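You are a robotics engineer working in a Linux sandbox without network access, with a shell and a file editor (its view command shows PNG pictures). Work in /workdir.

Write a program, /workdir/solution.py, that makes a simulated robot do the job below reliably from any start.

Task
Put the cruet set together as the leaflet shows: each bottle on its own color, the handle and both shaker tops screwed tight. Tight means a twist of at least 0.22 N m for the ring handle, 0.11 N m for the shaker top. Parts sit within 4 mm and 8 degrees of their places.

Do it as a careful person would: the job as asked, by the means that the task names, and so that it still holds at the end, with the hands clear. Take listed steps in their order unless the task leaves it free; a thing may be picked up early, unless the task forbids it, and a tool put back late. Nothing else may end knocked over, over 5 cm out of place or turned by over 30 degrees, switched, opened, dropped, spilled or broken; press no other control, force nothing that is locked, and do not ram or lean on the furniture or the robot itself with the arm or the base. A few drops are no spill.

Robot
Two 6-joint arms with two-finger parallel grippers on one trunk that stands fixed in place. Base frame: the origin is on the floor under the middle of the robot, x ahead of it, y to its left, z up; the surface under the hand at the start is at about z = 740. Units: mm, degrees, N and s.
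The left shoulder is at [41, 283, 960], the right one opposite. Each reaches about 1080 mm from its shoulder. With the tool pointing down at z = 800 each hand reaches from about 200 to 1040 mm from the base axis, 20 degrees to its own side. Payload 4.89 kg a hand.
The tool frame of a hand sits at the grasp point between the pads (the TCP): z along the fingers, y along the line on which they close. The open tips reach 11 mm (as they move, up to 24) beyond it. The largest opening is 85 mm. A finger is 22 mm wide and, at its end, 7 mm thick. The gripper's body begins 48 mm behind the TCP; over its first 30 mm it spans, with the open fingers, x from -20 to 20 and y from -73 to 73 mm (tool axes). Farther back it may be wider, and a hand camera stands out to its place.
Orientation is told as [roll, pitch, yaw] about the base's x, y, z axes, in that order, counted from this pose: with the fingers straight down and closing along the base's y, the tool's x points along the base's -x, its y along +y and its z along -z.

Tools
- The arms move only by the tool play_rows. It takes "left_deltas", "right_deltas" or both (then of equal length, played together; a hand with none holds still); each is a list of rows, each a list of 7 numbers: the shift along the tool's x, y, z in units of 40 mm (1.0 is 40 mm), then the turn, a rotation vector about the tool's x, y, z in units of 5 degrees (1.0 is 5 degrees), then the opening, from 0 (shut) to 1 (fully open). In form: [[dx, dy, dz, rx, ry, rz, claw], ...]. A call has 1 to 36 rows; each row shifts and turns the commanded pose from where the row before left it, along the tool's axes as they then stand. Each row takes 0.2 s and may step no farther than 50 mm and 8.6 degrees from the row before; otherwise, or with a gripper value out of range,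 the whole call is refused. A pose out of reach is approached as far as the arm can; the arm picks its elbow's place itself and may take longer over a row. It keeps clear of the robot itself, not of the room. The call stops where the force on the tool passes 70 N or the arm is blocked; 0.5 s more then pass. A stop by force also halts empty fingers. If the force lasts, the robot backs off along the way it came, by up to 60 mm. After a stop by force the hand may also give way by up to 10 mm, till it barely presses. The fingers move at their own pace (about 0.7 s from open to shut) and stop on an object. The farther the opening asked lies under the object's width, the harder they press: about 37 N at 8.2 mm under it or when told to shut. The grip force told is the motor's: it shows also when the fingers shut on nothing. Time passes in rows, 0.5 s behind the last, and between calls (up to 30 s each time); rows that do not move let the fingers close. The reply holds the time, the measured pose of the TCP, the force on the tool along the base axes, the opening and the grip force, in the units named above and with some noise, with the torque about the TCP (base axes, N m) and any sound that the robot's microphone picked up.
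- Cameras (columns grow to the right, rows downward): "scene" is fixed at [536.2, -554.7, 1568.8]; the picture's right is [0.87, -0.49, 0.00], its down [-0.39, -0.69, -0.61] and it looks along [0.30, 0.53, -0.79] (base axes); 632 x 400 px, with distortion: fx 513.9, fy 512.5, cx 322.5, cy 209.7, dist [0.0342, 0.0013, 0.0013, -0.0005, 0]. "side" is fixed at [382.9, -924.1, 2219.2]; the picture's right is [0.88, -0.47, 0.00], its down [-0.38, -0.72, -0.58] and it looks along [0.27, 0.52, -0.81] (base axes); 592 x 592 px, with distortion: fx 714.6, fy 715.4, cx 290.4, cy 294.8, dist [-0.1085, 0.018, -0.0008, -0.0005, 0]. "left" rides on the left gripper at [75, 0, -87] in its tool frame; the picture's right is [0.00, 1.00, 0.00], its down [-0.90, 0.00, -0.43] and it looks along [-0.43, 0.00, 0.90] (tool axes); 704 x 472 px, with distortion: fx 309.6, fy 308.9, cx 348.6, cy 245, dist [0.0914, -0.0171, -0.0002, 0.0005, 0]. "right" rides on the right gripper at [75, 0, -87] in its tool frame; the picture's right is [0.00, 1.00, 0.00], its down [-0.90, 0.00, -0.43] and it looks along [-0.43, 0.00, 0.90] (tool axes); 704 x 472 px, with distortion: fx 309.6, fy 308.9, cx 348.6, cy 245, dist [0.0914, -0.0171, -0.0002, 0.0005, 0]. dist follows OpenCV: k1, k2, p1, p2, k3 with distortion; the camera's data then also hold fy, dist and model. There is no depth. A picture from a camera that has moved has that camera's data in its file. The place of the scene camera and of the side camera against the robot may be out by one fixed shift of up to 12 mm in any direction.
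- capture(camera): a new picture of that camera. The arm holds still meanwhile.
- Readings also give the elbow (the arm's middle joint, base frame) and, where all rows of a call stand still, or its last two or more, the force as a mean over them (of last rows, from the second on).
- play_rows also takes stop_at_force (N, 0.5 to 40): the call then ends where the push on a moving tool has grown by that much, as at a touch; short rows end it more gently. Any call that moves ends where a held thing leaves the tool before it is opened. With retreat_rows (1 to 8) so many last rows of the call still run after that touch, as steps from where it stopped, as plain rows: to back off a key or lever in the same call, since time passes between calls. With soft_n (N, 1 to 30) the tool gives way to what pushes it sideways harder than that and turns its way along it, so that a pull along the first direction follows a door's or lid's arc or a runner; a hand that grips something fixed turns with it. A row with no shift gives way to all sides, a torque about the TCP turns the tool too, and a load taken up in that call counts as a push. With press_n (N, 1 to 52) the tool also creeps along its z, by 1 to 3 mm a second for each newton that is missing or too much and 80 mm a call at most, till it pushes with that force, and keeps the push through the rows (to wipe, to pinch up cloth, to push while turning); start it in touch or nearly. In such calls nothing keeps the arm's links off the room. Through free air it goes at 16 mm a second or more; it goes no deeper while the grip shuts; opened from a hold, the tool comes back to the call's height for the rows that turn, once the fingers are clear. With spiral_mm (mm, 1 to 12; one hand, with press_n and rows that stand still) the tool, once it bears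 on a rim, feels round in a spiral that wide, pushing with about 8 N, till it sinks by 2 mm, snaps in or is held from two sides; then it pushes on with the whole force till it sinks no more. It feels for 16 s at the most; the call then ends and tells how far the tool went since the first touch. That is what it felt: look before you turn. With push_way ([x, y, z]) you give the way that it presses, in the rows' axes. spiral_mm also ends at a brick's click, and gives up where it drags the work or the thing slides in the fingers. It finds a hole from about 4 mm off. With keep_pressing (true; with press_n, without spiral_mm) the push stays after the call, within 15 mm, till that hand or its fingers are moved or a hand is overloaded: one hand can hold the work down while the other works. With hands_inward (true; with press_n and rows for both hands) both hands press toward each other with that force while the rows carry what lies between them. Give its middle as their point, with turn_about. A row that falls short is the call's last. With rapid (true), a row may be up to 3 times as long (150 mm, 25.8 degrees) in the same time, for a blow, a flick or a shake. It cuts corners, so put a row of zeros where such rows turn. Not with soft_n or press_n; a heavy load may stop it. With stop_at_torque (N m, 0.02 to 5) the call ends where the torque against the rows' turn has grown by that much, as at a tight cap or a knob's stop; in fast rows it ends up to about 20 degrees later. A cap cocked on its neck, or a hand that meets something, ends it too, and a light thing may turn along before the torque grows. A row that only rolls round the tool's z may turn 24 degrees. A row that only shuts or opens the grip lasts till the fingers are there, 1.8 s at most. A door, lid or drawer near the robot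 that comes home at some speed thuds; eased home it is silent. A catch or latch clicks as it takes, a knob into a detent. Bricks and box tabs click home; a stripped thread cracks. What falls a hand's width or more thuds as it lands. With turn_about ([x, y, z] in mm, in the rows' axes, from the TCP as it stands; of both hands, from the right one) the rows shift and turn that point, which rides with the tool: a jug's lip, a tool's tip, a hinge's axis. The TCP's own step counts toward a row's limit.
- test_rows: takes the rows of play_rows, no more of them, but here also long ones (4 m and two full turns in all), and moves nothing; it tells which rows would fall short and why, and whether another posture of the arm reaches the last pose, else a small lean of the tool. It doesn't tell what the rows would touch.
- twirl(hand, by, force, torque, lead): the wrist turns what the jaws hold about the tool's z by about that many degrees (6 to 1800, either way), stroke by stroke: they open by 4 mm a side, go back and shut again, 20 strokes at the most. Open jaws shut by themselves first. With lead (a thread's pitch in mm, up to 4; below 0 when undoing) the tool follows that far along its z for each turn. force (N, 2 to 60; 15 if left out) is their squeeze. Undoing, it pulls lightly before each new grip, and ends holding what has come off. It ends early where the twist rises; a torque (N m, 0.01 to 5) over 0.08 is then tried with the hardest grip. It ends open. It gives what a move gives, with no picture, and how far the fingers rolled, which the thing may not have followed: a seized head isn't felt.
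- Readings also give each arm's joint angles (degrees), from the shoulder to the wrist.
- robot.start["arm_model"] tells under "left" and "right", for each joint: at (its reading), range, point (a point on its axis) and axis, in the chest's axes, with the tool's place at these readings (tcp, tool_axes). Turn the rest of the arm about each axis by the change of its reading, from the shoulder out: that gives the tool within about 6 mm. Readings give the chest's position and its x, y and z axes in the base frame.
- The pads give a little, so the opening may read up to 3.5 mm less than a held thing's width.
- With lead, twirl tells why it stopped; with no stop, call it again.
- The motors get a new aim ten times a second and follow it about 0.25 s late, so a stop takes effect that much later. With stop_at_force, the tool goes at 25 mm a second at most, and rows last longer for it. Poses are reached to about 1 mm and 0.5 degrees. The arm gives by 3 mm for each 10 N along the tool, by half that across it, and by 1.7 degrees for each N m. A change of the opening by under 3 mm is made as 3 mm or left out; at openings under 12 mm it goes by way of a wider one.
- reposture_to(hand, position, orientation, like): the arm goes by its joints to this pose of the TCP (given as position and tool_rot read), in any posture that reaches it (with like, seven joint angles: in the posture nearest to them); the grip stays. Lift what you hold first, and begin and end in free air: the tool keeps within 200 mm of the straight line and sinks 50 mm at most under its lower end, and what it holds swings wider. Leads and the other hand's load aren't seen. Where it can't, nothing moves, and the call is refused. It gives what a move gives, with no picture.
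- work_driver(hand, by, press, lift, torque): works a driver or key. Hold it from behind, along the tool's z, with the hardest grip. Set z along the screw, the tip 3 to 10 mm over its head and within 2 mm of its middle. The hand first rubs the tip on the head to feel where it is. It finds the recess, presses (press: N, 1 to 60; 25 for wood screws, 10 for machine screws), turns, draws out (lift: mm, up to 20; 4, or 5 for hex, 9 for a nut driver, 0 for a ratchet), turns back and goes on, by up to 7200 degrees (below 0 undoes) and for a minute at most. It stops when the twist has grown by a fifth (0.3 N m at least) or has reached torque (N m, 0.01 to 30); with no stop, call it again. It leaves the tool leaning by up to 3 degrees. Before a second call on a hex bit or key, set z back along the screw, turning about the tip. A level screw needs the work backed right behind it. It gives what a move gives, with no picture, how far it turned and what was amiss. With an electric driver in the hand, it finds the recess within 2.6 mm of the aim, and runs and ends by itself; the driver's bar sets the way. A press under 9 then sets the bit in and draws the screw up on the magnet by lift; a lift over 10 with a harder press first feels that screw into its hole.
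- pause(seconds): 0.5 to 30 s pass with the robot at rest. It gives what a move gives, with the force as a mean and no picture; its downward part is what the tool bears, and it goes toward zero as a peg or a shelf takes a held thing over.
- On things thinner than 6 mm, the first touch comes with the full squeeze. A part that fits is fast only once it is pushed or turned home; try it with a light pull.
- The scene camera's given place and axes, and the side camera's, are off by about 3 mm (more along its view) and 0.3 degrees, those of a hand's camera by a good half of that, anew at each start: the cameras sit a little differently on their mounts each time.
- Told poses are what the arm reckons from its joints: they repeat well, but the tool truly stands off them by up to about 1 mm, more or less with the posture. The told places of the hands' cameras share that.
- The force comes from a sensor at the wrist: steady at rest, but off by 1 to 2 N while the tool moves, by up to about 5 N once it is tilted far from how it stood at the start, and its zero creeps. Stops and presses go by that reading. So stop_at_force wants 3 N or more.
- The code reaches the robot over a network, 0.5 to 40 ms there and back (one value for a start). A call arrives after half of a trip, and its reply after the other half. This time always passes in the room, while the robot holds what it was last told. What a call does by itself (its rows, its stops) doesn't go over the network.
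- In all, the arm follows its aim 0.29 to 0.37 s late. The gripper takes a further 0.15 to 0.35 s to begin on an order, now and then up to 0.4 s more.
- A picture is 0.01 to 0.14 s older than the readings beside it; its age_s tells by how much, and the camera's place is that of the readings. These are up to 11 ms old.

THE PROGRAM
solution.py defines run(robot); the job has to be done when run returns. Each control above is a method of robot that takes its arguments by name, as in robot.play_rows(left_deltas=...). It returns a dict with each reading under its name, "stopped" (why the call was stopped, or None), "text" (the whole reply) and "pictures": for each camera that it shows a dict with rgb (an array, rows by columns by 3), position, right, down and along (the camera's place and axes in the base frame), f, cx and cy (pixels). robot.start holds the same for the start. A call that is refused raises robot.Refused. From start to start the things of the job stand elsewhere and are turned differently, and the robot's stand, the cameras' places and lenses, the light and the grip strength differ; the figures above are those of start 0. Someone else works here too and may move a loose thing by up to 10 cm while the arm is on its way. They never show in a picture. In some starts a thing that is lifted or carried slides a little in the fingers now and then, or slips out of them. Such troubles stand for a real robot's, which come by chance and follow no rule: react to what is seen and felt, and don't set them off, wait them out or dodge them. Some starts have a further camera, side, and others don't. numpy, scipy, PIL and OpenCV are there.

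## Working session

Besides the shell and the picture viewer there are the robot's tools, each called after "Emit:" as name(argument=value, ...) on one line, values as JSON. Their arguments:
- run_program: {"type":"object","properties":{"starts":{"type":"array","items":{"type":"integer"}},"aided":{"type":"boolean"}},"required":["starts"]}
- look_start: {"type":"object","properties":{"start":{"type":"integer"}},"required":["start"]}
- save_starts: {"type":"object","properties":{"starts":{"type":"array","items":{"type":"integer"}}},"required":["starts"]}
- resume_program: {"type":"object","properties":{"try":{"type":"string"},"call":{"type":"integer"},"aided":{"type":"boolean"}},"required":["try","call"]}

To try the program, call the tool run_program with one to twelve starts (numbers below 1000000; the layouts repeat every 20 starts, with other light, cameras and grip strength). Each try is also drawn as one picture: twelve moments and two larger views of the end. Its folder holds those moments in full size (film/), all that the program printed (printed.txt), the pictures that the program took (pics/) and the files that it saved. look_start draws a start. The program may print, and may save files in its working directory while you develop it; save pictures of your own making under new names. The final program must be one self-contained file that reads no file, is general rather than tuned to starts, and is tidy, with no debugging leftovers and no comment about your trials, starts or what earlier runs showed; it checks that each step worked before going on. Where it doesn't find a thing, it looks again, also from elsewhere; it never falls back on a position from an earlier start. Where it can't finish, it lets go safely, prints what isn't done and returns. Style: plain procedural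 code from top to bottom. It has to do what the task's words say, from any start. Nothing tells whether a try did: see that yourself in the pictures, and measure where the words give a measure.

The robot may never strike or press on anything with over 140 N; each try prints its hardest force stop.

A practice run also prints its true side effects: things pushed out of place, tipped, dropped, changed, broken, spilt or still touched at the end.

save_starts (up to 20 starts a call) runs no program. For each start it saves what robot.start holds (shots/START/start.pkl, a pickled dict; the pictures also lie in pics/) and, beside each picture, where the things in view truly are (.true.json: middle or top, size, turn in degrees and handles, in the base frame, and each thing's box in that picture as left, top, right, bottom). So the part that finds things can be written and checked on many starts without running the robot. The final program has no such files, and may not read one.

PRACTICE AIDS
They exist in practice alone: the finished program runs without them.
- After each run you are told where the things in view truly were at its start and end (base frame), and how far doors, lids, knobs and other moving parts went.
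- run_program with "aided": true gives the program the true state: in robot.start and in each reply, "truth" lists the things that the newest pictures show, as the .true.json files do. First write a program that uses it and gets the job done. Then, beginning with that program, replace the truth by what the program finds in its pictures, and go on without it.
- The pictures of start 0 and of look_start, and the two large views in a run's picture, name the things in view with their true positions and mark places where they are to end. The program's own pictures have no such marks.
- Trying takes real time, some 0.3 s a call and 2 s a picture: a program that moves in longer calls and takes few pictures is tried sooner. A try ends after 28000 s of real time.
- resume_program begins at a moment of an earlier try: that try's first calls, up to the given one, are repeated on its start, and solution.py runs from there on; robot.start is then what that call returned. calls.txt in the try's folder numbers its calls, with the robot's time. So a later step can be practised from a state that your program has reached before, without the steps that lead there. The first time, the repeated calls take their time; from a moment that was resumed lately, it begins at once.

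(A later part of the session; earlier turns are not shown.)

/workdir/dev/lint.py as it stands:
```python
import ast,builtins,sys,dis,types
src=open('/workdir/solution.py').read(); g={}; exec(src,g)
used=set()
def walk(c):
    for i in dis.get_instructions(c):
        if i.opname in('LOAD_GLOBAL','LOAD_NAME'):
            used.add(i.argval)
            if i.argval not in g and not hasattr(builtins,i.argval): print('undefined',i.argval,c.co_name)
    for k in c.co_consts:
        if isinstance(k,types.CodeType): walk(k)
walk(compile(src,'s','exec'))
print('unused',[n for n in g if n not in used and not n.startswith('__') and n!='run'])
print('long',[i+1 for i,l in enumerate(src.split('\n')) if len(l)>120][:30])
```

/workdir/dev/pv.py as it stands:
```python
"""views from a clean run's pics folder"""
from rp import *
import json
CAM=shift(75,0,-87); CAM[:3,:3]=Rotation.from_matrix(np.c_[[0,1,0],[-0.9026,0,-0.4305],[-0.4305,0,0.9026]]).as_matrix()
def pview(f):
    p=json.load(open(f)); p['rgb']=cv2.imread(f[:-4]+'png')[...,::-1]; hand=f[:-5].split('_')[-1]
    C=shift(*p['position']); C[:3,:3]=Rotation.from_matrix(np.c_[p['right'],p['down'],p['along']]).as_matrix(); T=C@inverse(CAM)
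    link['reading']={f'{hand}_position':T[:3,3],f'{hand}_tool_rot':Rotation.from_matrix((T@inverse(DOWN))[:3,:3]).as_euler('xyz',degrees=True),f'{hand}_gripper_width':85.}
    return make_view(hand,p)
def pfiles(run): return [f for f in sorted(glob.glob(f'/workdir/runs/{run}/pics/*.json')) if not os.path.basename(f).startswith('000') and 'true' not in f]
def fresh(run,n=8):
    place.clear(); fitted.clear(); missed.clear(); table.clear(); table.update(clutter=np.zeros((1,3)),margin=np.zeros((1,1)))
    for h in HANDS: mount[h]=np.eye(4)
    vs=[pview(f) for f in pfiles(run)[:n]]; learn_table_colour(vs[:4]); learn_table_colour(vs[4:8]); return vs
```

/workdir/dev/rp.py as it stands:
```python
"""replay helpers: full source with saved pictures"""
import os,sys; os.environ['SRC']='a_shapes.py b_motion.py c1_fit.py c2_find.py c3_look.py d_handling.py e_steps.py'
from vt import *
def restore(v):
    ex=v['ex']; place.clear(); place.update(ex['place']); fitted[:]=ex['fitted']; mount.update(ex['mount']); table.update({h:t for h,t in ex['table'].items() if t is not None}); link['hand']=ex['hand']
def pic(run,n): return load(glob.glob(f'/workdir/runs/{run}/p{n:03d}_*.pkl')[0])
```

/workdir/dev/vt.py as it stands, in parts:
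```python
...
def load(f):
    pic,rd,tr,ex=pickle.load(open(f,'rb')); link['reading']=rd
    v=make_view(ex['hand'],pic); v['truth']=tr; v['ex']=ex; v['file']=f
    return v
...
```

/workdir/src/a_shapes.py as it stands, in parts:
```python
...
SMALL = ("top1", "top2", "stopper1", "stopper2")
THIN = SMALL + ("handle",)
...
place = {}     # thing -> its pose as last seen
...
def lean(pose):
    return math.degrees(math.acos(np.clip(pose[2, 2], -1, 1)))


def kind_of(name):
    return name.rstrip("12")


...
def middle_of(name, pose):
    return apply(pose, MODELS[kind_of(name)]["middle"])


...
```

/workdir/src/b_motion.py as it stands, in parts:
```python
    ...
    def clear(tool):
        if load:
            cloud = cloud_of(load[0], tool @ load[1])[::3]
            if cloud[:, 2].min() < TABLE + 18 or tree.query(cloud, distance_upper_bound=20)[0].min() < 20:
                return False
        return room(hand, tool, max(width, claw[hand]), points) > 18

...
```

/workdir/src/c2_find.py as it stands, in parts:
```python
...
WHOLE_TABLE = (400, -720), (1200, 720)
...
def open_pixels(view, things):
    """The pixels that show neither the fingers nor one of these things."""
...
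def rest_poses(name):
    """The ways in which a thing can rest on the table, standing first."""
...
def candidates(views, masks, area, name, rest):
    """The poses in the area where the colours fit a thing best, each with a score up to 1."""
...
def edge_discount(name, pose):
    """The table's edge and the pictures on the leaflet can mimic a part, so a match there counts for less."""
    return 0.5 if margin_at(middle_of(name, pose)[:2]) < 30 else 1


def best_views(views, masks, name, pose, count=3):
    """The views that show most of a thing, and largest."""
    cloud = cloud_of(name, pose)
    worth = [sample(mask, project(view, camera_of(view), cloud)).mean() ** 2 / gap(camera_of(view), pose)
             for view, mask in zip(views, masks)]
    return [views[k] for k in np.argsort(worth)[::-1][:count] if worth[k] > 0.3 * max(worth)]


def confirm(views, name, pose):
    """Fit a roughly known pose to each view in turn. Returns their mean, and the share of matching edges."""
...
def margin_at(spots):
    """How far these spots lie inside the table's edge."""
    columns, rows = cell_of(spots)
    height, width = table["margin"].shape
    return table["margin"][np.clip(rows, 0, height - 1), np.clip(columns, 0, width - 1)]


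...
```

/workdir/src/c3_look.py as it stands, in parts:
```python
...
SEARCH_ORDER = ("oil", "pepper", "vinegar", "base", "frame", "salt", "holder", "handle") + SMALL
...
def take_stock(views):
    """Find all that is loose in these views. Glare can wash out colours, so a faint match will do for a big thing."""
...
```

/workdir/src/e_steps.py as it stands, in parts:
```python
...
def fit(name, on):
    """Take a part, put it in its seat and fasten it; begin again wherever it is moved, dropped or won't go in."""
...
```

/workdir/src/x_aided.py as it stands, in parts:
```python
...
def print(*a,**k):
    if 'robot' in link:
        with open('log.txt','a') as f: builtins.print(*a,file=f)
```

```bash
cd /workdir; cat /tmp/bash_jobs.1000/21ee1c3bd952/stdout | tail -30; cat src/c2_find.py; cat src/c3_look.py
```

```text
1526 ../solution.py
unused []
long []
039_start142 31s [(123.0, 'salt'), (149.03690818049066, 'stopper')] []


# ---------------------------------------------------------------- finding things

# Logarithms of red over green, of green over blue and of brightness, less those of the table.
TINTS = {"table": (0, 0, 0), "steel": (-0.31, -0.2, 0.4), "blue": (-0.5, -0.52, -0.1),
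         "green": (-0.62, 0.14, -0.2), "red": (0.42, -0.12, -0.1), "wood": (-0.14, 0.1, 0.55)}
CELL = 3.0
WHOLE_TABLE = (400, -720), (1200, 720)


def tints_of(view):
    logs = np.log(np.maximum(cv2.GaussianBlur(view["rgb"], (0, 0), 0.7), 0) + 10)
    return np.dstack([logs[..., 0] - logs[..., 1], logs[..., 1] - logs[..., 2], logs.mean(axis=2)])


def likeness(view, colour):
    """How much each pixel looks like this colour, from 0 to 1."""
    if "likeness" not in view:
        tints = tints_of(view) - table[view["hand"]]
        distances = np.array([(((tints - tint) * [1, 1, 0.2]) ** 2).sum(axis=2) for tint in TINTS.values()])
        odds = np.exp((distances.min(axis=0) - distances) / 0.025)
        view["likeness"] = dict(zip(TINTS, (odds / odds.sum(axis=0)).astype(np.float32)))
    return view["likeness"].get(colour, view["likeness"]["steel"])


def open_pixels(view, things):
    """The pixels that show neither the fingers nor one of these things."""
    camera, covered = camera_of(view), np.zeros_like(view["inside"])
    solids = np.vstack([view["fingers"]] + [apply(place[name], MODELS[kind_of(name)]["triangles"]) for name in things])
    ahead = apply(inverse(camera), solids)[..., 2].min(axis=1) > 5
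    for corners in project(view, camera, solids[ahead]):
        cv2.fillConvexPoly(covered, np.rint(corners).astype(np.int32), 1)
    return np.float32(view["inside"] > cv2.dilate(covered, np.ones((5, 5), np.uint8)))


def level_map(views, masks, area, colour, height):
    """For each cell of the area at this height: the share of the views that show this colour there."""
    (x, y), size = area[0], np.int32(np.subtract(area[1], area[0]) / CELL)
    cells = np.array([[CELL, 0, x], [0, CELL, y], [0, 0, height], [0, 0, 1]])
    sums = 0
    for view, mask in zip(views, masks):
        to_pixels = view["lens"] @ (inverse(camera_of(view)) @ cells)[:3]
        ahead = to_pixels[2, 0] * np.arange(size[0]) + to_pixels[2, 1] * np.arange(size[1])[:, None] + to_pixels[2, 2]
        warped = cv2.warpPerspective(np.dstack([likeness(view, colour) * mask, mask]), to_pixels, size,
                                     flags=cv2.INTER_LINEAR | cv2.WARP_INVERSE_MAP)
        sums = sums + warped * np.float32((ahead > 5) * (300 / np.maximum(ahead, 150)))[..., None]
    return sums[..., 0] / (sums[..., 1] + 0.15)


def rest_poses(name):
    """The ways in which a thing can rest on the table, standing first."""
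    others = {"handle": [shift(0, 0, 13.9) @ turn(97, 0, 0)],
              "top": [shift(0, 0, 14.5) @ turn(90, 0, 0), shift(0, 0, 22) @ turn(180, 0, 0)],
              "stopper": [shift(0, 0, 9) @ turn(87, 0, 0)],
              **dict.fromkeys(BOTTLES, [shift(0, 0, 18) @ turn(90, 0, 0)])}
    return [np.eye(4)] + others.get(kind_of(name), [])


def stencil(name, rest):
    """Points on a thing's upper side, which count for it, and points just round it, which count against it."""
    model = MODELS[kind_of(name)]
    points, up = apply(rest, model["points"]), (model["normals"] @ rest[2, :3]) > 0.4
    tree = cKDTree(points[:, :2])
    up &= [z > points[near, 2].max() - 5 for z, near in zip(points[:, 2], tree.query_ball_point(points[:, :2], 2.5))]
    up &= model["colours"] != "dark"
    grid = np.mgrid[-110:110:2.0, -110:110:2.0].reshape(2, -1).T
    distance, nearest = cKDTree(points[up, :2]).query(grid)
    outside = tree.query(grid)[0]
    inner, outer = distance < 2.5, (outside > 4.5) & (outside < 9)
    used, levels = inner | outer, np.array([0.3, 1] if name in BOTTLES else [1])
    weights = (inner / inner.sum() - outer / outer.sum())[used] / len(levels)
    heights = 8 * np.round(np.outer(points[up][nearest[used], 2], levels).ravel() / 8)
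    spots, colours, weights = (np.repeat(values, len(levels), axis=0) for values in
                               (grid[used], model["colours"][up][nearest[used]], weights))
    return spots, heights, colours, weights


def candidates(views, masks, area, name, rest):
    """The poses in the area where the colours fit a thing best, each with a score up to 1."""
    spots, heights, colours, weights = stencil(name, rest)
    layers = [(chosen, level_map(views, masks, area, colour, TABLE + height))
              for height, colour in sorted(set(zip(heights, colours)))
              for chosen in [(heights == height) & (colours == colour)] if abs(weights[chosen]).sum() > 0.03]
    ground = level_map(views, masks, area, "table", TABLE)
    reach = math.ceil(np.linalg.norm(spots, axis=1).max() / CELL)
    best, best_yaw = np.zeros((2, *ground.shape))

    def summed(layer, chosen, yaw):
        cells = np.rint(spots[chosen] @ turn(0, 0, yaw)[:2, :2].T / CELL).astype(int) + reach
        kernel = np.zeros((2 * reach + 1,) * 2, np.float32)
        np.add.at(kernel, (cells[:, 1], cells[:, 0]), weights[chosen])
        return cv2.filter2D(layer, -1, kernel)

    for yaw in np.arange(0, 360, np.clip(120 / reach, 4, 20)):
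        on_table = np.clip(-4 * summed(ground, weights < 0, yaw) - 0.6, 0, 1)
        score = on_table * sum(summed(layer, chosen, yaw) for chosen, layer in layers)
        best_yaw[score > best] = yaw
        best = np.maximum(best, score)
    rows, columns = np.nonzero((best == ndimage.maximum_filter(best, 9)) & (best > 0.12))
    peaks = [(score, shift(*spot, TABLE) @ turn(0, 0, yaw) @ rest) for score, spot, yaw in
             zip(best[rows, columns], area[0] + CELL * np.c_[columns, rows], best_yaw[rows, columns])]
    return sorted(peaks, key=lambda peak: -peak[0] * edge_discount(name, peak[1]))[:4]


def edge_discount(name, pose):
    """The table's edge and the pictures on the leaflet can mimic a part, so a match there counts for less."""
    return 0.5 if margin_at(middle_of(name, pose)[:2]) < 30 else 1


def best_views(views, masks, name, pose, count=3):
    """The views that show most of a thing, and largest."""
    cloud = cloud_of(name, pose)
    worth = [sample(mask, project(view, camera_of(view), cloud)).mean() ** 2 / gap(camera_of(view), pose)
             for view, mask in zip(views, masks)]
    return [views[k] for k in np.argsort(worth)[::-1][:count] if worth[k] > 0.3 * max(worth)]


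def confirm(views, name, pose):
    """Fit a roughly known pose to each view in turn. Returns their mean, and the share of matching edges."""
    if name in BOTTLES and lean(pose) < 30:
        fits = [refine(views[:1], name, pose @ turn(0, 0, yaw), [6, 6, 0, 0, 0, 8]) for yaw in (0, 30, 60)]
        pose = max(fits, key=lambda fit: fit[1])[0]
    fits = [refine([view], name, pose, [3, 3, 0, 0, 0, 5]) for view in views]
    poses, shares = map(np.array, zip(*fits))
    pose = poses[shares.argmax()].copy()
    pose[:3, 3] = np.average(poses[:, :3, 3], axis=0, weights=shares ** 2 + 1e-6)
    return pose, shares.mean()


def confirm_closely(views, name, pose):
    """Fit a small part to all views at once. On its side it may head any way, and the handle's ring may be propped."""
    middle = shift(*middle_of(name, pose))
    fits = [refine(views, name, middle @ turn(0, 0, yaw) @ inverse(middle) @ pose, [2.5, 2.5, 0, 0, 0, 8])
            for yaw in (range(0, 360, 20) if 30 < lean(pose) < 150 else [0])]
    if name == "handle" and lean(pose) > 30:
        propped = max(fits, key=lambda fit: fit[1])[0] @ turn(-8, 0, 0)
        fits += [refine(views, name, propped @ turn(0, 0, roll), [2, 2, 2, 5, 5, 5]) for roll in range(-75, 76, 30)]
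    return max(fits, key=lambda fit: fit[1])


def locate(views, area, name, judge=confirm, least=0.12):
    """The poses in the area that fit a thing well enough, apart from those already placed; the best first."""
    masks = [open_pixels(view, [other for other in place if name != "base" or other not in stand()]) for view in views]
    best, fits = least, []
    for rest in rest_poses(name) if views else ():
        for score, pose in candidates(views, masks, area, name, rest):
            score *= (0.85 if lean(rest) > 120 else 1) * (1 if name in THIN else edge_discount(name, pose))
            if 0.75 * score > best:
                pose, share = judge(best_views(views, masks, name, pose), name, pose)
                fits.append((score * share, pose))
                best = max(best, score * share)
    return [pose for score, pose in sorted(fits, key=lambda fit: -fit[0]) if score > least]


def stand():
    return ["base"] + fitted


def note(name, pose):
    """Keep a thing's pose. What is fitted goes along with the base."""
    if name == "base":
        place.update({part: pose @ inverse(place["base"]) @ place[part] for part in fitted})
    place[name] = pose
    missed.pop(name, None)


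def cell_of(spots):
    return np.int32((spots - WHOLE_TABLE[0]) / CELL).T


def margin_at(spots):
    """How far these spots lie inside the table's edge."""
    columns, rows = cell_of(spots)
    height, width = table["margin"].shape
    return table["margin"][np.clip(rows, 0, height - 1), np.clip(columns, 0, width - 1)]


def learn_table_colour(views):
    ground = np.c_[np.mgrid[500:1000:20, -550:550:20].reshape(2, -1).T, np.full(25 * 55, TABLE)]
    tints = [sample(tints_of(view), pixels)[sample(open_pixels(view, []), pixels) > 0.9]
             for view in views for pixels in [project(view, camera_of(view), ground)]]
    table[views[0]["hand"]] = np.median(np.vstack(tints), axis=0)


def chart_table(views):
    """Map how far the table reaches, and heap obstacle points over the leaflet, which hides a notch at its back."""
    bare = level_map(views, [open_pixels(view, place) for view in views], WHOLE_TABLE, "table", TABLE)
    for name, pose in place.items():
        footprint = cv2.convexHull(np.ascontiguousarray(cell_of(cloud_of(name, pose)[:, :2]).T))
        cv2.drawContours(bare, [footprint], 0, 1.0, thickness=12)
    patches = ndimage.label(ndimage.binary_opening(bare > 0.2, iterations=3))[0]
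    extent = ndimage.binary_fill_holes(patches == np.bincount(patches[patches > 0]).argmax())
    extent = ndimage.binary_opening(extent, np.ones((25, 25)))
    inside, outside = (ndimage.distance_transform_edt(np.pad(extent, 1) == side) for side in (True, False))
    table["margin"] = CELL * (inside - outside)[1:-1, 1:-1]
    between = np.maximum.accumulate(extent, axis=0) & np.maximum.accumulate(extent[::-1], axis=0)[::-1]
    notch = ndimage.binary_opening(between & np.maximum.accumulate(extent, axis=1) & ~extent, np.ones((15, 15)))
    heights = np.minimum(3 * CELL * ndimage.distance_transform_edt(notch), 220)[::3, ::3]
    rows, columns = np.nonzero(heights)
    heap = np.c_[WHOLE_TABLE[0] + 3 * CELL * np.c_[columns, rows], TABLE + heights[rows, columns]]
    table["clutter"] = np.r_[np.zeros((1, 3)), heap]


# ---------------------------------------------------------------- looking

SEARCH_ORDER = ("oil", "pepper", "vinegar", "base", "frame", "salt", "holder", "handle") + SMALL
# The share of a part's edges that have to match for it to count as seen.
SEEN = {**dict.fromkeys(PARTS, 0.22), "frame": 0.33, "handle": 0.16, "lying": 0.12, "stand": 0.21,
        "seated": 0.27, "seated and felt": 0.16}
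STATIONS = (((580, 440), (850, 440), (850, 150), (580, 150)), ((700, 560), (880, 300), (880, 0), (680, 60)))


def take_stock(views):
    """Find all that is loose in these views. Glare can wash out colours, so a faint match will do for a big thing."""
    for name in set(place) - set(stand()):
        del place[name]
    chart_table(views)
    for name in SEARCH_ORDER:
        poses = [] if name in fitted else locate(views, WHOLE_TABLE, name, least=0.12 if name in THIN else 0.05)
        if poses:
            note(name, poses[0])
            if name in SMALL and lean(poses[0]) > 30:
                missed[name] = poses[0][:2, 3]
    chart_table(views)


def survey():
    """Look over the whole table with both hands, and from more places if a part doesn't show."""
    views = []
    for stations in STATIONS:
        for hand, side in HANDS.items():
            use(hand)
            claw[hand] = 85.0
            for x, y in stations:
                travel(hand, raised(hand, shift(x, side * y, TABLE + 280) @ turn(0, -5, 0) @ DOWN, 0))
                views.append(snap(hand))
            if hand not in table:
                learn_table_colour(views[-len(stations):])
        take_stock(views)
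        if all(map(known, PARTS)):
            break
    return views


def known(name):
    return name in place and name not in missed


def lose(name, spot):
    """Note that a part isn't where it was thought to be. A stand with parts in it is still kept clear of."""
    missed[name] = np.clip(spot[:2], np.add(WHOLE_TABLE[0], 100), np.subtract(WHOLE_TABLE[1], 100))
    if name != "base" or not fitted:
        place.pop(name, None)


def look_round(spot, lowest):
    """Pictures of a spot on the table from three sides, each from the least height that is clear."""
    hand, points, views = nearest_hands(spot)[0], obstacles(), []
    use(hand)
    link["hand"], claw[hand] = hand, 85.0
    for spin in (-120, 0, 120):
        for height in range(lowest, 300, 30):
            tool = tool_pose(hand, np.r_[spot, TABLE + height], DOWN[:3, 2], spin) @ shift(30, 0, 0)
            tool = raised(hand, tool, 0)
            if room(hand, tool, 85, points) > 20:
                travel(hand, tool)
                views.append(snap(hand))
                break
    return views


def look_closer(name, views, area):
    """The poses of a part that a close look finds at one of the three likeliest spots in the views."""
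    place.pop(name, None)
    spots = []
    for glimpse in locate(views, area, name, confirm_closely, 0.04):
        spot = middle_of(name, glimpse)[:2]
        if len(spots) < 3 and margin_at(spot) > -15 and all(np.linalg.norm(spot - other) > 50 for other in spots):
            spots.append(spot)
            poses = locate(look_round(spot, 90), (spot - 75, spot + 75), name, confirm_closely, 0.09)
            if poses:
                return poses
    return []


def search(name, views, area):
    """Note where the views show a part. The thin steel parts may need a closer look."""
    poses = [] if name in SMALL else locate(views, area, name)
    if not poses and name in THIN:
        poses = look_closer(name, views, area)
    if poses:
        note(name, poses[0])


def find(name):
    """Make sure that a part's pose is known: look round where it went missing, then over the whole table."""
    if name in missed:
        spot = missed[name]
        search(name, look_round(spot, 200), (spot - 270, spot + 270))
    if not known(name):
        views = survey()
        if name in SMALL or not known(name):
            search(name, views, WHOLE_TABLE)
    return known(name)


def calibrate(hand):
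    """Find how the hand's camera really sits, from pictures of the base with the wrist turned four ways."""
    use(hand)
    link["hand"], claw[hand], views = hand, 85.0, []
    for spin, height in ((-135, 150), (-45, 105), (45, 150), (135, 105)):
        tool = tool_pose(hand, place["base"][:3, 3] + [0, 0, height], DOWN[:3, 2], spin)
        travel(hand, raised(hand, tool, 0))
        views.append(snap(hand))
        if refine(views[-1:], "base", place["base"], [4, 4, 2.5, 0.3, 0.3, 3])[1] < SEEN["base"]:
            lose("base", place["base"][:3, 3])
            return False
    base, _ = confirm(views, "base", place["base"])

    def poses_at(numbers, view):
        return (base @ shift(*numbers[:2], 0) @ turn(0, 0, numbers[2]),
                view["told"] @ shift(*numbers[3:6]) @ turn(*numbers[6:]))

    numbers, _ = fit_edges(views, "base", poses_at, [1.5, 1.5, 1, 1.5, 1.5, 2, 0.25, 0.25, 0.25], (2, 1, 0.7, 0.7))
    mount[hand] = shift(*numbers[3:6]) @ turn(*numbers[6:])
    base = poses_at(numbers, views[0])[0]
    note("base", max((base @ turn(0, 0, yaw) for yaw in SQUARE_ON), key=lambda pose: pads_match(views, pose)))
    return all(refine([view], "base", base, [0.3, 0.3, 0, 0, 0, 0.3])[1] > SEEN["base"] for view in views)


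def pads_match(views, base):
    """How well the colours in the base's pockets agree with this pose of it."""
    pad = np.c_[np.mgrid[-12:13:6, -12:13:6].reshape(2, -1).T, np.full(25, POCKET_FLOOR)]
    return sum(sample(likeness(view, COLOURS[name]), project(view, camera_of(view), apply(base, pad + (*at, 0)))).mean()
               for view in views for name, at in POCKETS.items())


def look_at(hand, name):
    """Correct the pose of a part on the table from where the hand is. False if it isn't there."""
    pose, share = refine([snap(hand)], name, place[name], [3, 3, 2.5 if name == "base" else 0, 0, 0, 4])
    if share > (SEEN[name] if lean(pose) < 30 else SEEN["lying"]):
        pose[2, 3] = place[name][2, 3]
        note(name, pose)
    else:
        lose(name, place[name][:3, 3])
    return known(name)


def look_in_hand(view, grasp):
    """Correct the grasp by how the part really sits between the pads. It may have slid down and tilted in them."""
    name, tool = grasp["name"], view["tool"]
    pose = place[name] = tool @ inverse(grasp["hold"])
    spreads, best = [0.8, 0.3, 2.5, 0.3, 1.5, 2 if name == "frame" else 0.3], SEEN[name] / 2
    for slide, tilt in [(0, 0), *product((7, 14, 21), (-5, 0, 5))]:
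        axes = shift(0, 0, -slide) @ pose @ grasp["axes"]
        seen, share = refine([view], name, axes @ turn(0, tilt, 0) @ inverse(grasp["axes"]), spreads, axes)
        score = share - 0.06 if slide else share
        if score > best:
            place[name], best = seen, score
    grasp["hold"] = inverse(place[name]) @ tool


def look_at_stand(view, bottle=None):
    """Correct the poses of the stand and of a bottle in it. False if the stand isn't there."""
    upper = "frame" if "frame" in fitted else "base"
    pose, share = refine([view], upper, place[upper], [2.5, 2.5, 0.5, 0, 0, 2.5])
    if share < SEEN["stand"]:
        return False
    note("base", pose @ inverse(place[upper]) @ place["base"])
    if upper == "frame":
        play_on_post = 0.6 if "handle" in fitted else 2.5
        place["base"], _ = refine([view], "base", place["base"], [0.3, 0.3, 0, 0, 0, play_on_post])
    if bottle:
        neck = place[bottle] @ shift(0, 0, HEIGHTS[bottle])
        place[bottle], _ = refine([view], bottle, place[bottle], [1.2, 1.2, 0, 0.3, 0.3, 2], neck)
    return True
```

```bash
cd /workdir; cat dev/sv4.py; cat dev/build.sh; wc -l src/*.py; diff -r bak/src_038 src | head -200
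```

```text
"""the real take_stock over saved runs"""
from pv import *
import vt
L=pickle.load(open('/workdir/dev/truths.pkl','rb'))
_chart=chart_table; D={}
def chart(views):
    _chart(views)
    if 'pre' not in D: D['pre']=sorted((float(margin_at(np.array(c)[:2])),n) for n,c,y in L[lay])[:2]
vt.chart_table=chart
for run in sys.argv[1:]:
    lay=int(run.split('start')[1])%20; vs=fresh(run); D.clear(); t=time.process_time(); take_stock(vs); bad=[]
    for n in SEARCH_ORDER:
        if n not in place: bad.append(('missing',n)); continue
        P=place[n]; d=min(np.linalg.norm(np.array(c)[:2]-(P[:2,3]+(41.5*P[:2,2] if n=='handle' else 0))) for m,c,y in L[lay] if m==kind_of(n))
        if d>6 or (lean(P)>30)!=(n=='handle'): bad.append(('off',n,round(d),round(lean(P))))
    print(run,f"{time.process_time()-t:.0f}s",D['pre'],bad,flush=True)
#!/bin/sh
cd /workdir/src
cat a_shapes.py b_motion.py c1_fit.py c2_find.py c3_look.py d_handling.py e_steps.py "$@" > ../solution.py
python3 -c "exec(open('/workdir/solution.py').read())" && wc -l ../solution.py
   213 src/a_shapes.py
   216 src/b_motion.py
   155 src/c1_fit.py
   202 src/c2_find.py
   175 src/c3_look.py
   263 src/d_handling.py
   302 src/e_steps.py
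     8 src/x_abort.py
    86 src/x_aided.py
    94 src/x_dev.py
    27 src/x_drop.py
    26 src/x_reach.py
    19 src/x_resume.py
    18 src/x_rim.py
    13 src/x_short.py
  1817 total
diff -r bak/src_038/a_shapes.py src/a_shapes.py
18a19
> THIN = SMALL + ("handle",)
diff -r bak/src_038/c2_find.py src/c2_find.py
103c103,108
<     return sorted(peaks, key=lambda peak: -peak[0] / (2 if margin_at(middle_of(name, peak[1])[:2]) < 30 else 1))[:4]
---
>     return sorted(peaks, key=lambda peak: -peak[0] * edge_discount(name, peak[1]))[:4]
> 
> 
> def edge_discount(name, pose):
>     """The table's edge and the pictures on the leaflet can mimic a part, so a match there counts for less."""
>     return 0.5 if margin_at(middle_of(name, pose)[:2]) < 30 else 1
143c148
<             score *= 0.85 if lean(rest) > 120 else 1
---
>             score *= (0.85 if lean(rest) > 120 else 1) * (1 if name in THIN else edge_discount(name, pose))
diff -r bak/src_038/c3_look.py src/c3_look.py
6,8c6,8
< # The share of a part's edges that have to match for it to count as seen: on the table, and in its seat.
< SEEN = {**dict.fromkeys(PARTS, 0.22), "base": 0.3, "frame": 0.4, "handle": 0.16, "lying": 0.12, "stand": 0.27}
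< SEEN_SEATED = {**dict.fromkeys(PARTS, 0.27), "handle": 0.18, "salt": 0.18}
---
> # The share of a part's edges that have to match for it to count as seen.
> SEEN = {**dict.fromkeys(PARTS, 0.22), "frame": 0.33, "handle": 0.16, "lying": 0.12, "stand": 0.21,
>         "seated": 0.27, "seated and felt": 0.16}
11a12,25
> def take_stock(views):
>     """Find all that is loose in these views. Glare can wash out colours, so a faint match will do for a big thing."""
>     for name in set(place) - set(stand()):
>         del place[name]
>     chart_table(views)
>     for name in SEARCH_ORDER:
>         poses = [] if name in fitted else locate(views, WHOLE_TABLE, name, least=0.12 if name in THIN else 0.05)
>         if poses:
>             note(name, poses[0])
>             if name in SMALL and lean(poses[0]) > 30:
>                 missed[name] = poses[0][:2, 3]
>     chart_table(views)
> 
> 
13c27
<     """Look over the whole table with both hands, from more places if need be, and find all that is loose."""
---
>     """Look over the whole table with both hands, and from more places if a part doesn't show."""
24,31c38
<         for name in set(place) - set(stand()):
<             del place[name]
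<         for name in SEARCH_ORDER:
<             for pose in [] if name in fitted else locate(views, WHOLE_TABLE, name)[:1]:
<                 note(name, pose)
<                 if name in SMALL and lean(pose) > 30:
<                     missed[name] = pose[:2, 3]
<         chart_table(views)
---
>         take_stock(views)
81c88
<     if not poses and name in SMALL + ("handle",):
---
>     if not poses and name in THIN:
diff -r bak/src_038/e_steps.py src/e_steps.py
177c177
< def sits(hand, name, on):
---
> def sits(hand, name, on, least):
183c183
<             if share > SEEN_SEATED[name] and gap(pose, seat_of(name, on)) < 4 and lean(pose) < 8:
---
>             if share > least and gap(pose, seat_of(name, on)) < 4 and lean(pose) < 8:
234c234
<             if sits(hand, name, on):
---
>             if sits(hand, name, on, SEEN["seated and felt" if fast else "seated"]):
diff -r bak/src_038/x_dev.py src/x_dev.py
82c82
< sits=wrap(sits,lambda r,h,n,o:(n,r))
---
> sits=wrap(sits,lambda r,h,n,*o:(n,r))
```

```bash
cd /workdir; python3 - <<'EOF'
def sub(path, old, new):
    s=open(path).read(); assert s.count(old)==1,(path,old); open(path,'w').write(s.replace(old,new))
sub('src/c2_find.py','''    return sorted(peaks, key=lambda peak: -peak[0] * edge_discount(name, peak[1]))[:4]
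''','''    peaks.sort(key=lambda peak: -peak[0])
    return peaks[:4] + [peak for peak in peaks[4:] if edge_discount(name, peak[1]) == 1][:3]
''')
EOF
dev/build.sh; python3 dev/lint.py; cd dev; export OMP_NUM_THREADS=1; cat pv.py | head -40; cut -d' ' -f1 /tmp/sv4.out | sort | tr '\n' ' '
(python3 sv4.py 023_start103 036_start83 039_start142 > /tmp/a.out &  python3 sv4.py 036_start80 027_start116 > /tmp/b.out; wait); cat /tmp/a.out /tmp/b.out
```

```text
1527 ../solution.py
unused []
long []
"""views from a clean run's pics folder"""
from rp import *
import json
CAM=shift(75,0,-87); CAM[:3,:3]=Rotation.from_matrix(np.c_[[0,1,0],[-0.9026,0,-0.4305],[-0.4305,0,0.9026]]).as_matrix()
def pview(f):
    p=json.load(open(f)); p['rgb']=cv2.imread(f[:-4]+'png')[...,::-1]; hand=f[:-5].split('_')[-1]
    C=shift(*p['position']); C[:3,:3]=Rotation.from_matrix(np.c_[p['right'],p['down'],p['along']]).as_matrix(); T=C@inverse(CAM)
    link['reading']={f'{hand}_position':T[:3,3],f'{hand}_tool_rot':Rotation.from_matrix((T@inverse(DOWN))[:3,:3]).as_euler('xyz',degrees=True),f'{hand}_gripper_width':85.}
    return make_view(hand,p)
def pfiles(run): return [f for f in sorted(glob.glob(f'/workdir/runs/{run}/pics/*.json')) if not os.path.basename(f).startswith('000') and 'true' not in f]
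def fresh(run,n=8):
    place.clear(); fitted.clear(); missed.clear(); table.clear(); table.update(clutter=np.zeros((1,3)),margin=np.zeros((1,1)))
    for h in HANDS: mount[h]=np.eye(4)
    vs=[pview(f) for f in pfiles(run)[:n]]; learn_table_colour(vs[:4]); learn_table_colour(vs[4:8]); return vs
023_start100 023_start101 023_start102 023_start103 023_start104 023_start105 023_start106 023_start107 023_start108 023_start109 023_start110 023_start111 024_start28 024_start29 024_start34 024_start35 024_start36 024_start37 024_start42 024_start52 024_start53 024_start54 024_start58 024_start59 026_start60 026_start63 026_start65 026_start68 026_start72 026_start73 026_start74 026_start75 026_start76 026_start77 026_start78 026_start79 027_start112 027_start113 027_start114 027_start115 027_start116 027_start117 027_start118 027_start119 027_start120 027_start121 027_start122 027_start123 036_start80 036_start81 036_start82 036_start83 036_start84 036_start85 036_start86 036_start87 036_start88 036_start89 036_start90 036_start91 038_start124 038_start125 038_start126 038_start127 038_start128 038_start129 038_start130 038_start131 038_start132 038_start133 038_start134 038_start135 039_start136 039_start137 039_start138 039_start139 039_start140 039_start141 039_start142 039_start143 023_start103 32s [(-15.297058540778353, 'salt'), (63.0, 'pepper')] []
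036_start83 32s [(-8.485281374238571, 'salt'), (63.071388124885914, 'pepper')] []
039_start142 33s [(123.0, 'salt'), (149.03690818049066, 'stopper')] []
036_start80 32s [(21.213203435596427, 'handle'), (106.15083607772479, 'vinegar')] [('missing', 'handle')]
027_start116 32s [(-18.0, 'vinegar'), (72.12489168102785, 'stopper')] []
```

```bash
cd /workdir/dev; export OMP_NUM_THREADS=1; cat > dbg80.py <<'EOF'
from pv import *
import vt
L=pickle.load(open('/workdir/dev/truths.pkl','rb'))
run=sys.argv[1]; lay=int(run.split('start')[1])%20
print([(n,np.round(c),y) for n,c,y in L[lay]])
vs=fresh(run); take_stock(vs)
for n in place: print(n,np.round(place[n][:3,3]),round(lean(place[n])))
name='handle'; place.pop(name,None)
for n in SMALL: place.pop(n,None)
masks=[open_pixels(v,place) for v in vs]
for rest in rest_poses(name):
    for s,p in candidates(vs,masks,WHOLE_TABLE,name,rest):
        q,sh=confirm(best_views(vs,masks,name,p),name,p)
        print(round(lean(rest)),round(s,2),round(sh,2),round(s*sh,3),np.round(middle_of(name,p)),round(float(margin_at(middle_of(name,p)[:2]))))
EOF
python3 dbg80.py 036_start80; head -30 ../runs/036_start80/printed.txt; ls ../runs/036_start80/pics | head -40
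```

```text
[('base', array([868.,  26., 782.]), 155.0), ('frame', array([779., 239., 750.]), -106.0), ('oil', array([ 801., -121.,  790.]), -145.0), ('stopper', array([863., 486., 760.]), 53.0), ('vinegar', array([ 927., -230.,  790.]), 51.0), ('stopper', array([693., 439., 760.]), 51.0), ('salt', array([ 689., -225.,  779.]), 149.0), ('pepper', array([ 803., -344.,  779.]), 147.0), ('handle', array([1026.,   -2.,  749.]), 107.0), ('top', array([ 874., -124.,  751.]), 136.0), ('top', array([733.,  38., 751.]), 60.0), ('holder', array([870., 400., 751.]), -90.0)]
oil [ 804. -119.  740.] 0
pepper [ 805. -343.  740.] 0
vinegar [ 929. -229.  740.] 0
base [869.  25. 740.] 0
frame [778. 237. 740.] 0
salt [ 691. -226.  740.] 0
holder [869. 399. 740.] 0
top1 [735.  36. 740.] 0
top2 [ 875. -124.  740.] 0
stopper1 [862. 485. 740.] 0
stopper2 [691. 438. 740.] 0
0 0.47 0.23 0.109 [ 472. -519.  774.] -3
0 0.46 0.04 0.018 [490. 660. 774.] 21
0 0.43 0.24 0.101 [ 472. -366.  774.] -3
0 0.42 0.24 0.102 [ 472. -426.  774.] -3
0 0.34 0.05 0.017 [772. 660. 774.] 45
0 0.33 0.02 0.007 [ 967. -573.  774.] 30
0 0.33 0.08 0.028 [553. 660. 774.] 45
97 0.37 0.31 0.115 [1021.   -4.  750.] 23
97 0.3 0.07 0.022 [ 469. -472.  750.] -6
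97 0.3 0.07 0.022 [ 469. -502.  750.] -6
97 0.3 0.06 0.018 [ 469. -488.  750.] -6
97 0.25 0.11 0.027 [ 882. -104.  750.] 169
97 0.25 0.07 0.018 [744.  21. 750.] 276
97 0.25 0.11 0.028 [750.  47. 750.] 282
The cruet set is together.
000_left.json
000_left.png
000_right.json
000_right.png
000_scene.json
000_scene.png
000_side.json
000_side.png
005_left.json
005_left.png
008_left.json
008_left.png
012_left.json
012_left.png
015_left.json
015_left.png
020_right.json
020_right.png
024_right.json
024_right.png
027_right.json
027_right.png
031_right.json
031_right.png
036_left.json
036_left.png
040_left.json
040_left.png
043_left.json
043_left.png
047_left.json
047_left.png
052_right.json
052_right.png
055_right.json
055_right.png
059_right.json
059_right.png
062_right.json
062_right.png
```

```bash
cd /workdir/dev; export OMP_NUM_THREADS=1; cat > sv5.py <<'EOF'
"""take_stock over saved runs, with the best true and false products of every part"""
from pv import *
import vt
L=pickle.load(open('/workdir/dev/truths.pkl','rb'))
LOG={}
def off(n,P): return min(np.linalg.norm(np.array(c)[:2]-(P[:2,3]+(41.5*P[:2,2] if n=='handle' else 0))) for m,c,y in L[lay] if m==kind_of(n))
def locate2(views, area, name, judge=confirm, least=0.12):
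    masks = [open_pixels(view, place) for view in views]
    fits=[]
    for rest in rest_poses(name):
        for raw, pose in candidates(views, masks, area, name, rest):
            score = raw*(0.85 if lean(rest) > 120 else 1) * (1 if name in THIN else edge_discount(name, pose))
            if score>0.15:
                m=float(margin_at(middle_of(name,pose)[:2]))
                pose, share = judge(best_views(views, masks, name, pose), name, pose)
                fits.append((score * share, pose))
                LOG.setdefault(name,[]).append((raw,share,m,round(lean(rest)),off(name,pose)))
    return [pose for score, pose in sorted(fits, key=lambda fit: -fit[0]) if score > least]
vt.locate=locate2
for run in sys.argv[1:]:
    lay=int(run.split('start')[1])%20; vs=fresh(run); LOG.clear(); t=time.process_time(); take_stock(vs); bad=[]
    for n in SEARCH_ORDER:
        if n not in place: bad.append(('missing',n)); continue
        P=place[n]; d=off(n,P)
        if d>6 or (lean(P)>30)!=(n=='handle'): bad.append(('off',n,round(d),round(lean(P))))
    pickle.dump(dict(LOG),open(f'/tmp/sv5_{run}.pkl','wb'))
    print(run,f"{time.process_time()-t:.0f}s",bad,flush=True)
EOF
cut -d' ' -f1 /tmp/sv4.out | sort > /tmp/all.txt
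(python3 sv5.py $(head -40 /tmp/all.txt) > /tmp/a.out 2>&1 &  python3 sv5.py $(tail -40 /tmp/all.txt) > /tmp/b.out 2>&1; wait); cat /tmp/a.out /tmp/b.out | grep -v '\[\]'
```

```text
Still running in the background as job /tmp/bash_jobs.1000/d0878accb6d5 (pid 12106).
```

```bash
cd /workdir/dev; cat /tmp/bash_jobs.1000/d0878accb6d5/stdout; wc -l /tmp/a.out /tmp/b.out; python3 - <<'EOF'
import pickle,glob,numpy as np
R={f[9:-4]:pickle.load(open(f,'rb')) for f in sorted(glob.glob('/tmp/sv5_*.pkl'))}
for n in ("oil","pepper","vinegar","base","frame","salt","holder","handle","top1","top2","stopper1","stopper2"):
    T=[];F=[]
    for r,l in R.items():
        t=[(round(a*b,3),round(m),r) for a,b,m,le,d in l.get(n,[]) if d<=6 and (le>30)==(n=='handle')]
        f=[(round(a*b,3),round(m),le,r) for a,b,m,le,d in l.get(n,[]) if d>40]
        T.append(max(t) if t else (0,0,r)); F.append(max(f) if f else (0,0,0,r))
    print(n,'T',[(float(a),m,r[4:]) for a,m,r in sorted(T)[:4]],'\n    F',[(float(a),m,le,r[4:]) for a,m,le,r in sorted(F)[::-1][:5]])
EOF
```

```text
023_start107 36s [('missing', 'holder')]
036_start80 34s [('missing', 'handle')]
  40 /tmp/a.out
  40 /tmp/b.out
  80 total
oil T [(0.173, 251, 'start80'), (0.185, 66, 'start141'), (0.185, 294, 'start139'), (0.198, 212, 'start29')] 
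    F [(0.085, 231, 90, 'start114'), (0.077, 228, 90, 'start134'), (0.072, 266, 90, 'start107'), (0.071, 265, 90, 'start127'), (0.067, 252, 90, 'start68')]
pepper T [(0.097, 191, 'start142'), (0.109, 219, 'start116'), (0.129, 174, 'start125'), (0.134, 124, 'start118')] 
    F [(0.091, 153, 90, 'start54'), (0.085, 150, 90, 'start74'), (0.081, 150, 90, 'start68'), (0.081, 69, 90, 'start143'), (0.08, 204, 90, 'start113')]
vinegar T [(0.163, 249, 'start90'), (0.169, 161, 'start29'), (0.17, 114, 'start28'), (0.173, 182, 'start75')] 
    F [(0.082, 177, 90, 'start142'), (0.081, 228, 90, 'start37'), (0.078, 228, 90, 'start60'), (0.078, 222, 90, 'start117'), (0.075, 219, 90, 'start77')]
base T [(0.17, 179, 'start125'), (0.204, 179, 'start105'), (0.207, 210, 'start118'), (0.232, 213, 'start138')] 
    F [(0.092, 264, 0, 'start53'), (0.092, 258, 0, 'start124'), (0.092, 258, 0, 'start104'), (0.091, 306, 0, 'start60'), (0.089, 256, 0, 'start136')]
frame T [(0.177, 240, 'start142'), (0.321, 198, 'start110'), (0.337, 166, 'start105'), (0.369, 253, 'start36')] 
    F [(0.072, 300, 0, 'start133'), (0.069, 234, 0, 'start112'), (0.068, 222, 0, 'start115'), (0.068, 145, 0, 'start65'), (0.067, 297, 0, 'start120')]
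salt T [(0.072, 126, 'start142'), (0.117, -9, 'start83'), (0.142, 180, 'start125'), (0.161, 66, 'start123')] 
    F [(0.131, -12, 90, 'start125'), (0.121, -12, 90, 'start85'), (0.119, -9, 90, 'start105'), (0.117, -3, 90, 'start116'), (0.112, 3, 90, 'start119')]
holder T [(0.0, 0, 'start107'), (0.105, 245, 'start78'), (0.124, 222, 'start127'), (0.139, 273, 'start53')] 
    F [(0.058, -11, 0, 'start76'), (0.052, 48, 0, 'start132'), (0.05, 33, 0, 'start81'), (0.048, 30, 0, 'start125'), (0.046, -9, 0, 'start126')]
handle T [(0.115, 23, 'start80'), (0.123, 153, 'start142'), (0.151, 95, 'start116'), (0.154, 110, 'start79')] 
    F [(0.12, 9, 0, 'start141'), (0.116, 3, 0, 'start120'), (0.109, -3, 0, 'start80'), (0.103, 15, 0, 'start76'), (0.103, -3, 0, 'start60')]
top1 T [(0.26, 207, 'start125'), (0.28, 186, 'start142'), (0.299, 197, 'start105'), (0.31, 195, 'start75')] 
    F [(0.121, 82, 0, 'start143'), (0.115, 81, 0, 'start103'), (0.11, 225, 0, 'start140'), (0.11, 84, 90, 'start123'), (0.096, 225, 90, 'start120')]
top2 T [(0.23, 200, 'start125'), (0.279, 76, 'start86'), (0.28, 186, 'start142'), (0.284, 216, 'start79')] 
    F [(0.121, 82, 0, 'start143'), (0.115, 81, 0, 'start103'), (0.11, 225, 0, 'start140'), (0.11, 84, 90, 'start123'), (0.096, 225, 90, 'start120')]
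stopper1 T [(0.197, 159, 'start142'), (0.198, 100, 'start83'), (0.222, 76, 'start118'), (0.251, 259, 'start53')] 
    F [(0.105, -3, 87, 'start110'), (0.071, 9, 87, 'start87'), (0.069, 3, 0, 'start138'), (0.068, 17, 0, 'start91'), (0.068, 12, 0, 'start124')]
stopper2 T [(0.154, 196, 'start142'), (0.172, 87, 'start83'), (0.203, 73, 'start116'), (0.209, 213, 'start118')] 
    F [(0.105, -3, 87, 'start110'), (0.071, 9, 87, 'start87'), (0.069, 3, 0, 'start138'), (0.068, 17, 0, 'start91'), (0.068, 12, 0, 'start124')]
```

```bash
cd /workdir/dev; python3 - <<'EOF'
import pickle,glob,numpy as np
R={f[9:-4]:pickle.load(open(f,'rb')) for f in sorted(glob.glob('/tmp/sv5_*.pkl'))}
BIG=("oil","pepper","vinegar","base","frame","salt")
def ev(fn,names):
    out=[]
    for r,l in R.items():
        for n in names:
            t=max([a*b*fn(n,m,le) for a,b,m,le,d in l.get(n,[]) if d<=6 and (le>30)==(n=='handle')]+[0])
            f=max([a*b*fn(n,m,le) for a,b,m,le,d in l.get(n,[]) if not(d<=12 and (le>30)==(n=='handle'))]+[1e-3])
            out.append((round(t/f,2),n,r[9:],round(t,3),round(f,3)))
    return [tuple(map(lambda v: float(v) if not isinstance(v,str) else v,o)) for o in sorted(out)[:6]]
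print('none',ev(lambda n,m,le:1,BIG))
print('edge .5',ev(lambda n,m,le:.5 if m<30 else 1,BIG))
for e in (.5,.7,1):
  for p in (.5,.7):
    print(e,p,ev(lambda n,m,le:(e if m<30 else 1)*(p if le>30 else 1),BIG))
print('handle',ev(lambda n,m,le:1,['handle']))
print('handle .6',ev(lambda n,m,le:.6 if le<30 else 1,['handle']))
print('small',ev(lambda n,m,le:1,['top1','top2','stopper1','stopper2']))
EOF
```

```text
none [(1.08, 'salt', '125', 0.142, 0.131), (1.53, 'salt', '105', 0.182, 0.119), (1.66, 'salt', '142', 0.072, 0.043), (1.75, 'salt', '68', 0.179, 0.102), (1.76, 'salt', '85', 0.213, 0.121), (1.83, 'salt', '116', 0.215, 0.117)]
edge .5 [(1.18, 'salt', '83', 0.058, 0.05), (1.59, 'salt', '103', 0.103, 0.065), (1.66, 'salt', '142', 0.072, 0.043), (1.75, 'salt', '68', 0.179, 0.102), (1.99, 'pepper', '141', 0.153, 0.077), (2.05, 'pepper', '75', 0.175, 0.085)]
0.5 0.5 [(1.18, 'salt', '83', 0.058, 0.05), (1.74, 'salt', '142', 0.072, 0.041), (1.92, 'salt', '103', 0.103, 0.054), (2.39, 'base', '125', 0.17, 0.071), (2.69, 'base', '105', 0.204, 0.076), (2.72, 'base', '118', 0.207, 0.076)]
0.5 0.7 [(1.18, 'salt', '83', 0.058, 0.05), (1.74, 'salt', '142', 0.072, 0.041), (1.92, 'salt', '103', 0.103, 0.054), (2.39, 'base', '125', 0.17, 0.071), (2.5, 'salt', '68', 0.179, 0.071), (2.69, 'base', '105', 0.204, 0.076)]
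0.7 0.5 [(1.65, 'salt', '83', 0.082, 0.05), (1.74, 'salt', '142', 0.072, 0.041), (2.39, 'base', '125', 0.17, 0.071), (2.68, 'salt', '103', 0.144, 0.054), (2.69, 'base', '105', 0.204, 0.076), (2.72, 'base', '118', 0.207, 0.076)]
0.7 0.7 [(1.65, 'salt', '83', 0.082, 0.05), (1.74, 'salt', '142', 0.072, 0.041), (2.2, 'salt', '125', 0.142, 0.064), (2.39, 'base', '125', 0.17, 0.071), (2.5, 'salt', '68', 0.179, 0.071), (2.68, 'salt', '103', 0.144, 0.054)]
1 0.5 [(1.74, 'salt', '142', 0.072, 0.041), (2.16, 'salt', '125', 0.142, 0.066), (2.35, 'salt', '83', 0.117, 0.05), (2.39, 'base', '125', 0.17, 0.071), (2.4, 'salt', '138', 0.213, 0.089), (2.69, 'base', '105', 0.204, 0.076)]
1 0.7 [(1.54, 'salt', '125', 0.142, 0.092), (1.74, 'salt', '142', 0.072, 0.041), (2.19, 'salt', '105', 0.182, 0.083), (2.35, 'salt', '83', 0.117, 0.05), (2.39, 'base', '125', 0.17, 0.071), (2.4, 'salt', '138', 0.213, 0.089)]
handle [(1.06, 'handle', '80', 0.115, 0.109), (1.6, 'handle', '76', 0.165, 0.103), (1.61, 'handle', '142', 0.123, 0.077), (1.75, 'handle', '141', 0.21, 0.12), (1.84, 'handle', '85', 0.177, 0.096), (1.9, 'handle', '125', 0.185, 0.097)]
handle .6 [(1.76, 'handle', '80', 0.115, 0.065), (2.08, 'handle', '118', 0.158, 0.076), (2.32, 'handle', '130', 0.166, 0.072), (2.39, 'handle', '85', 0.177, 0.074), (2.42, 'handle', '104', 0.182, 0.075), (2.44, 'handle', '124', 0.203, 0.083)]
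small [(1.62, 'top2', '128', 0.399, 0.246), (1.67, 'top1', '128', 0.412, 0.246), (1.76, 'top2', '36', 0.376, 0.213), (1.83, 'top2', '105', 0.288, 0.157), (1.87, 'top1', '143', 0.375, 0.201), (1.87, 'top2', '124', 0.37, 0.198)]
```

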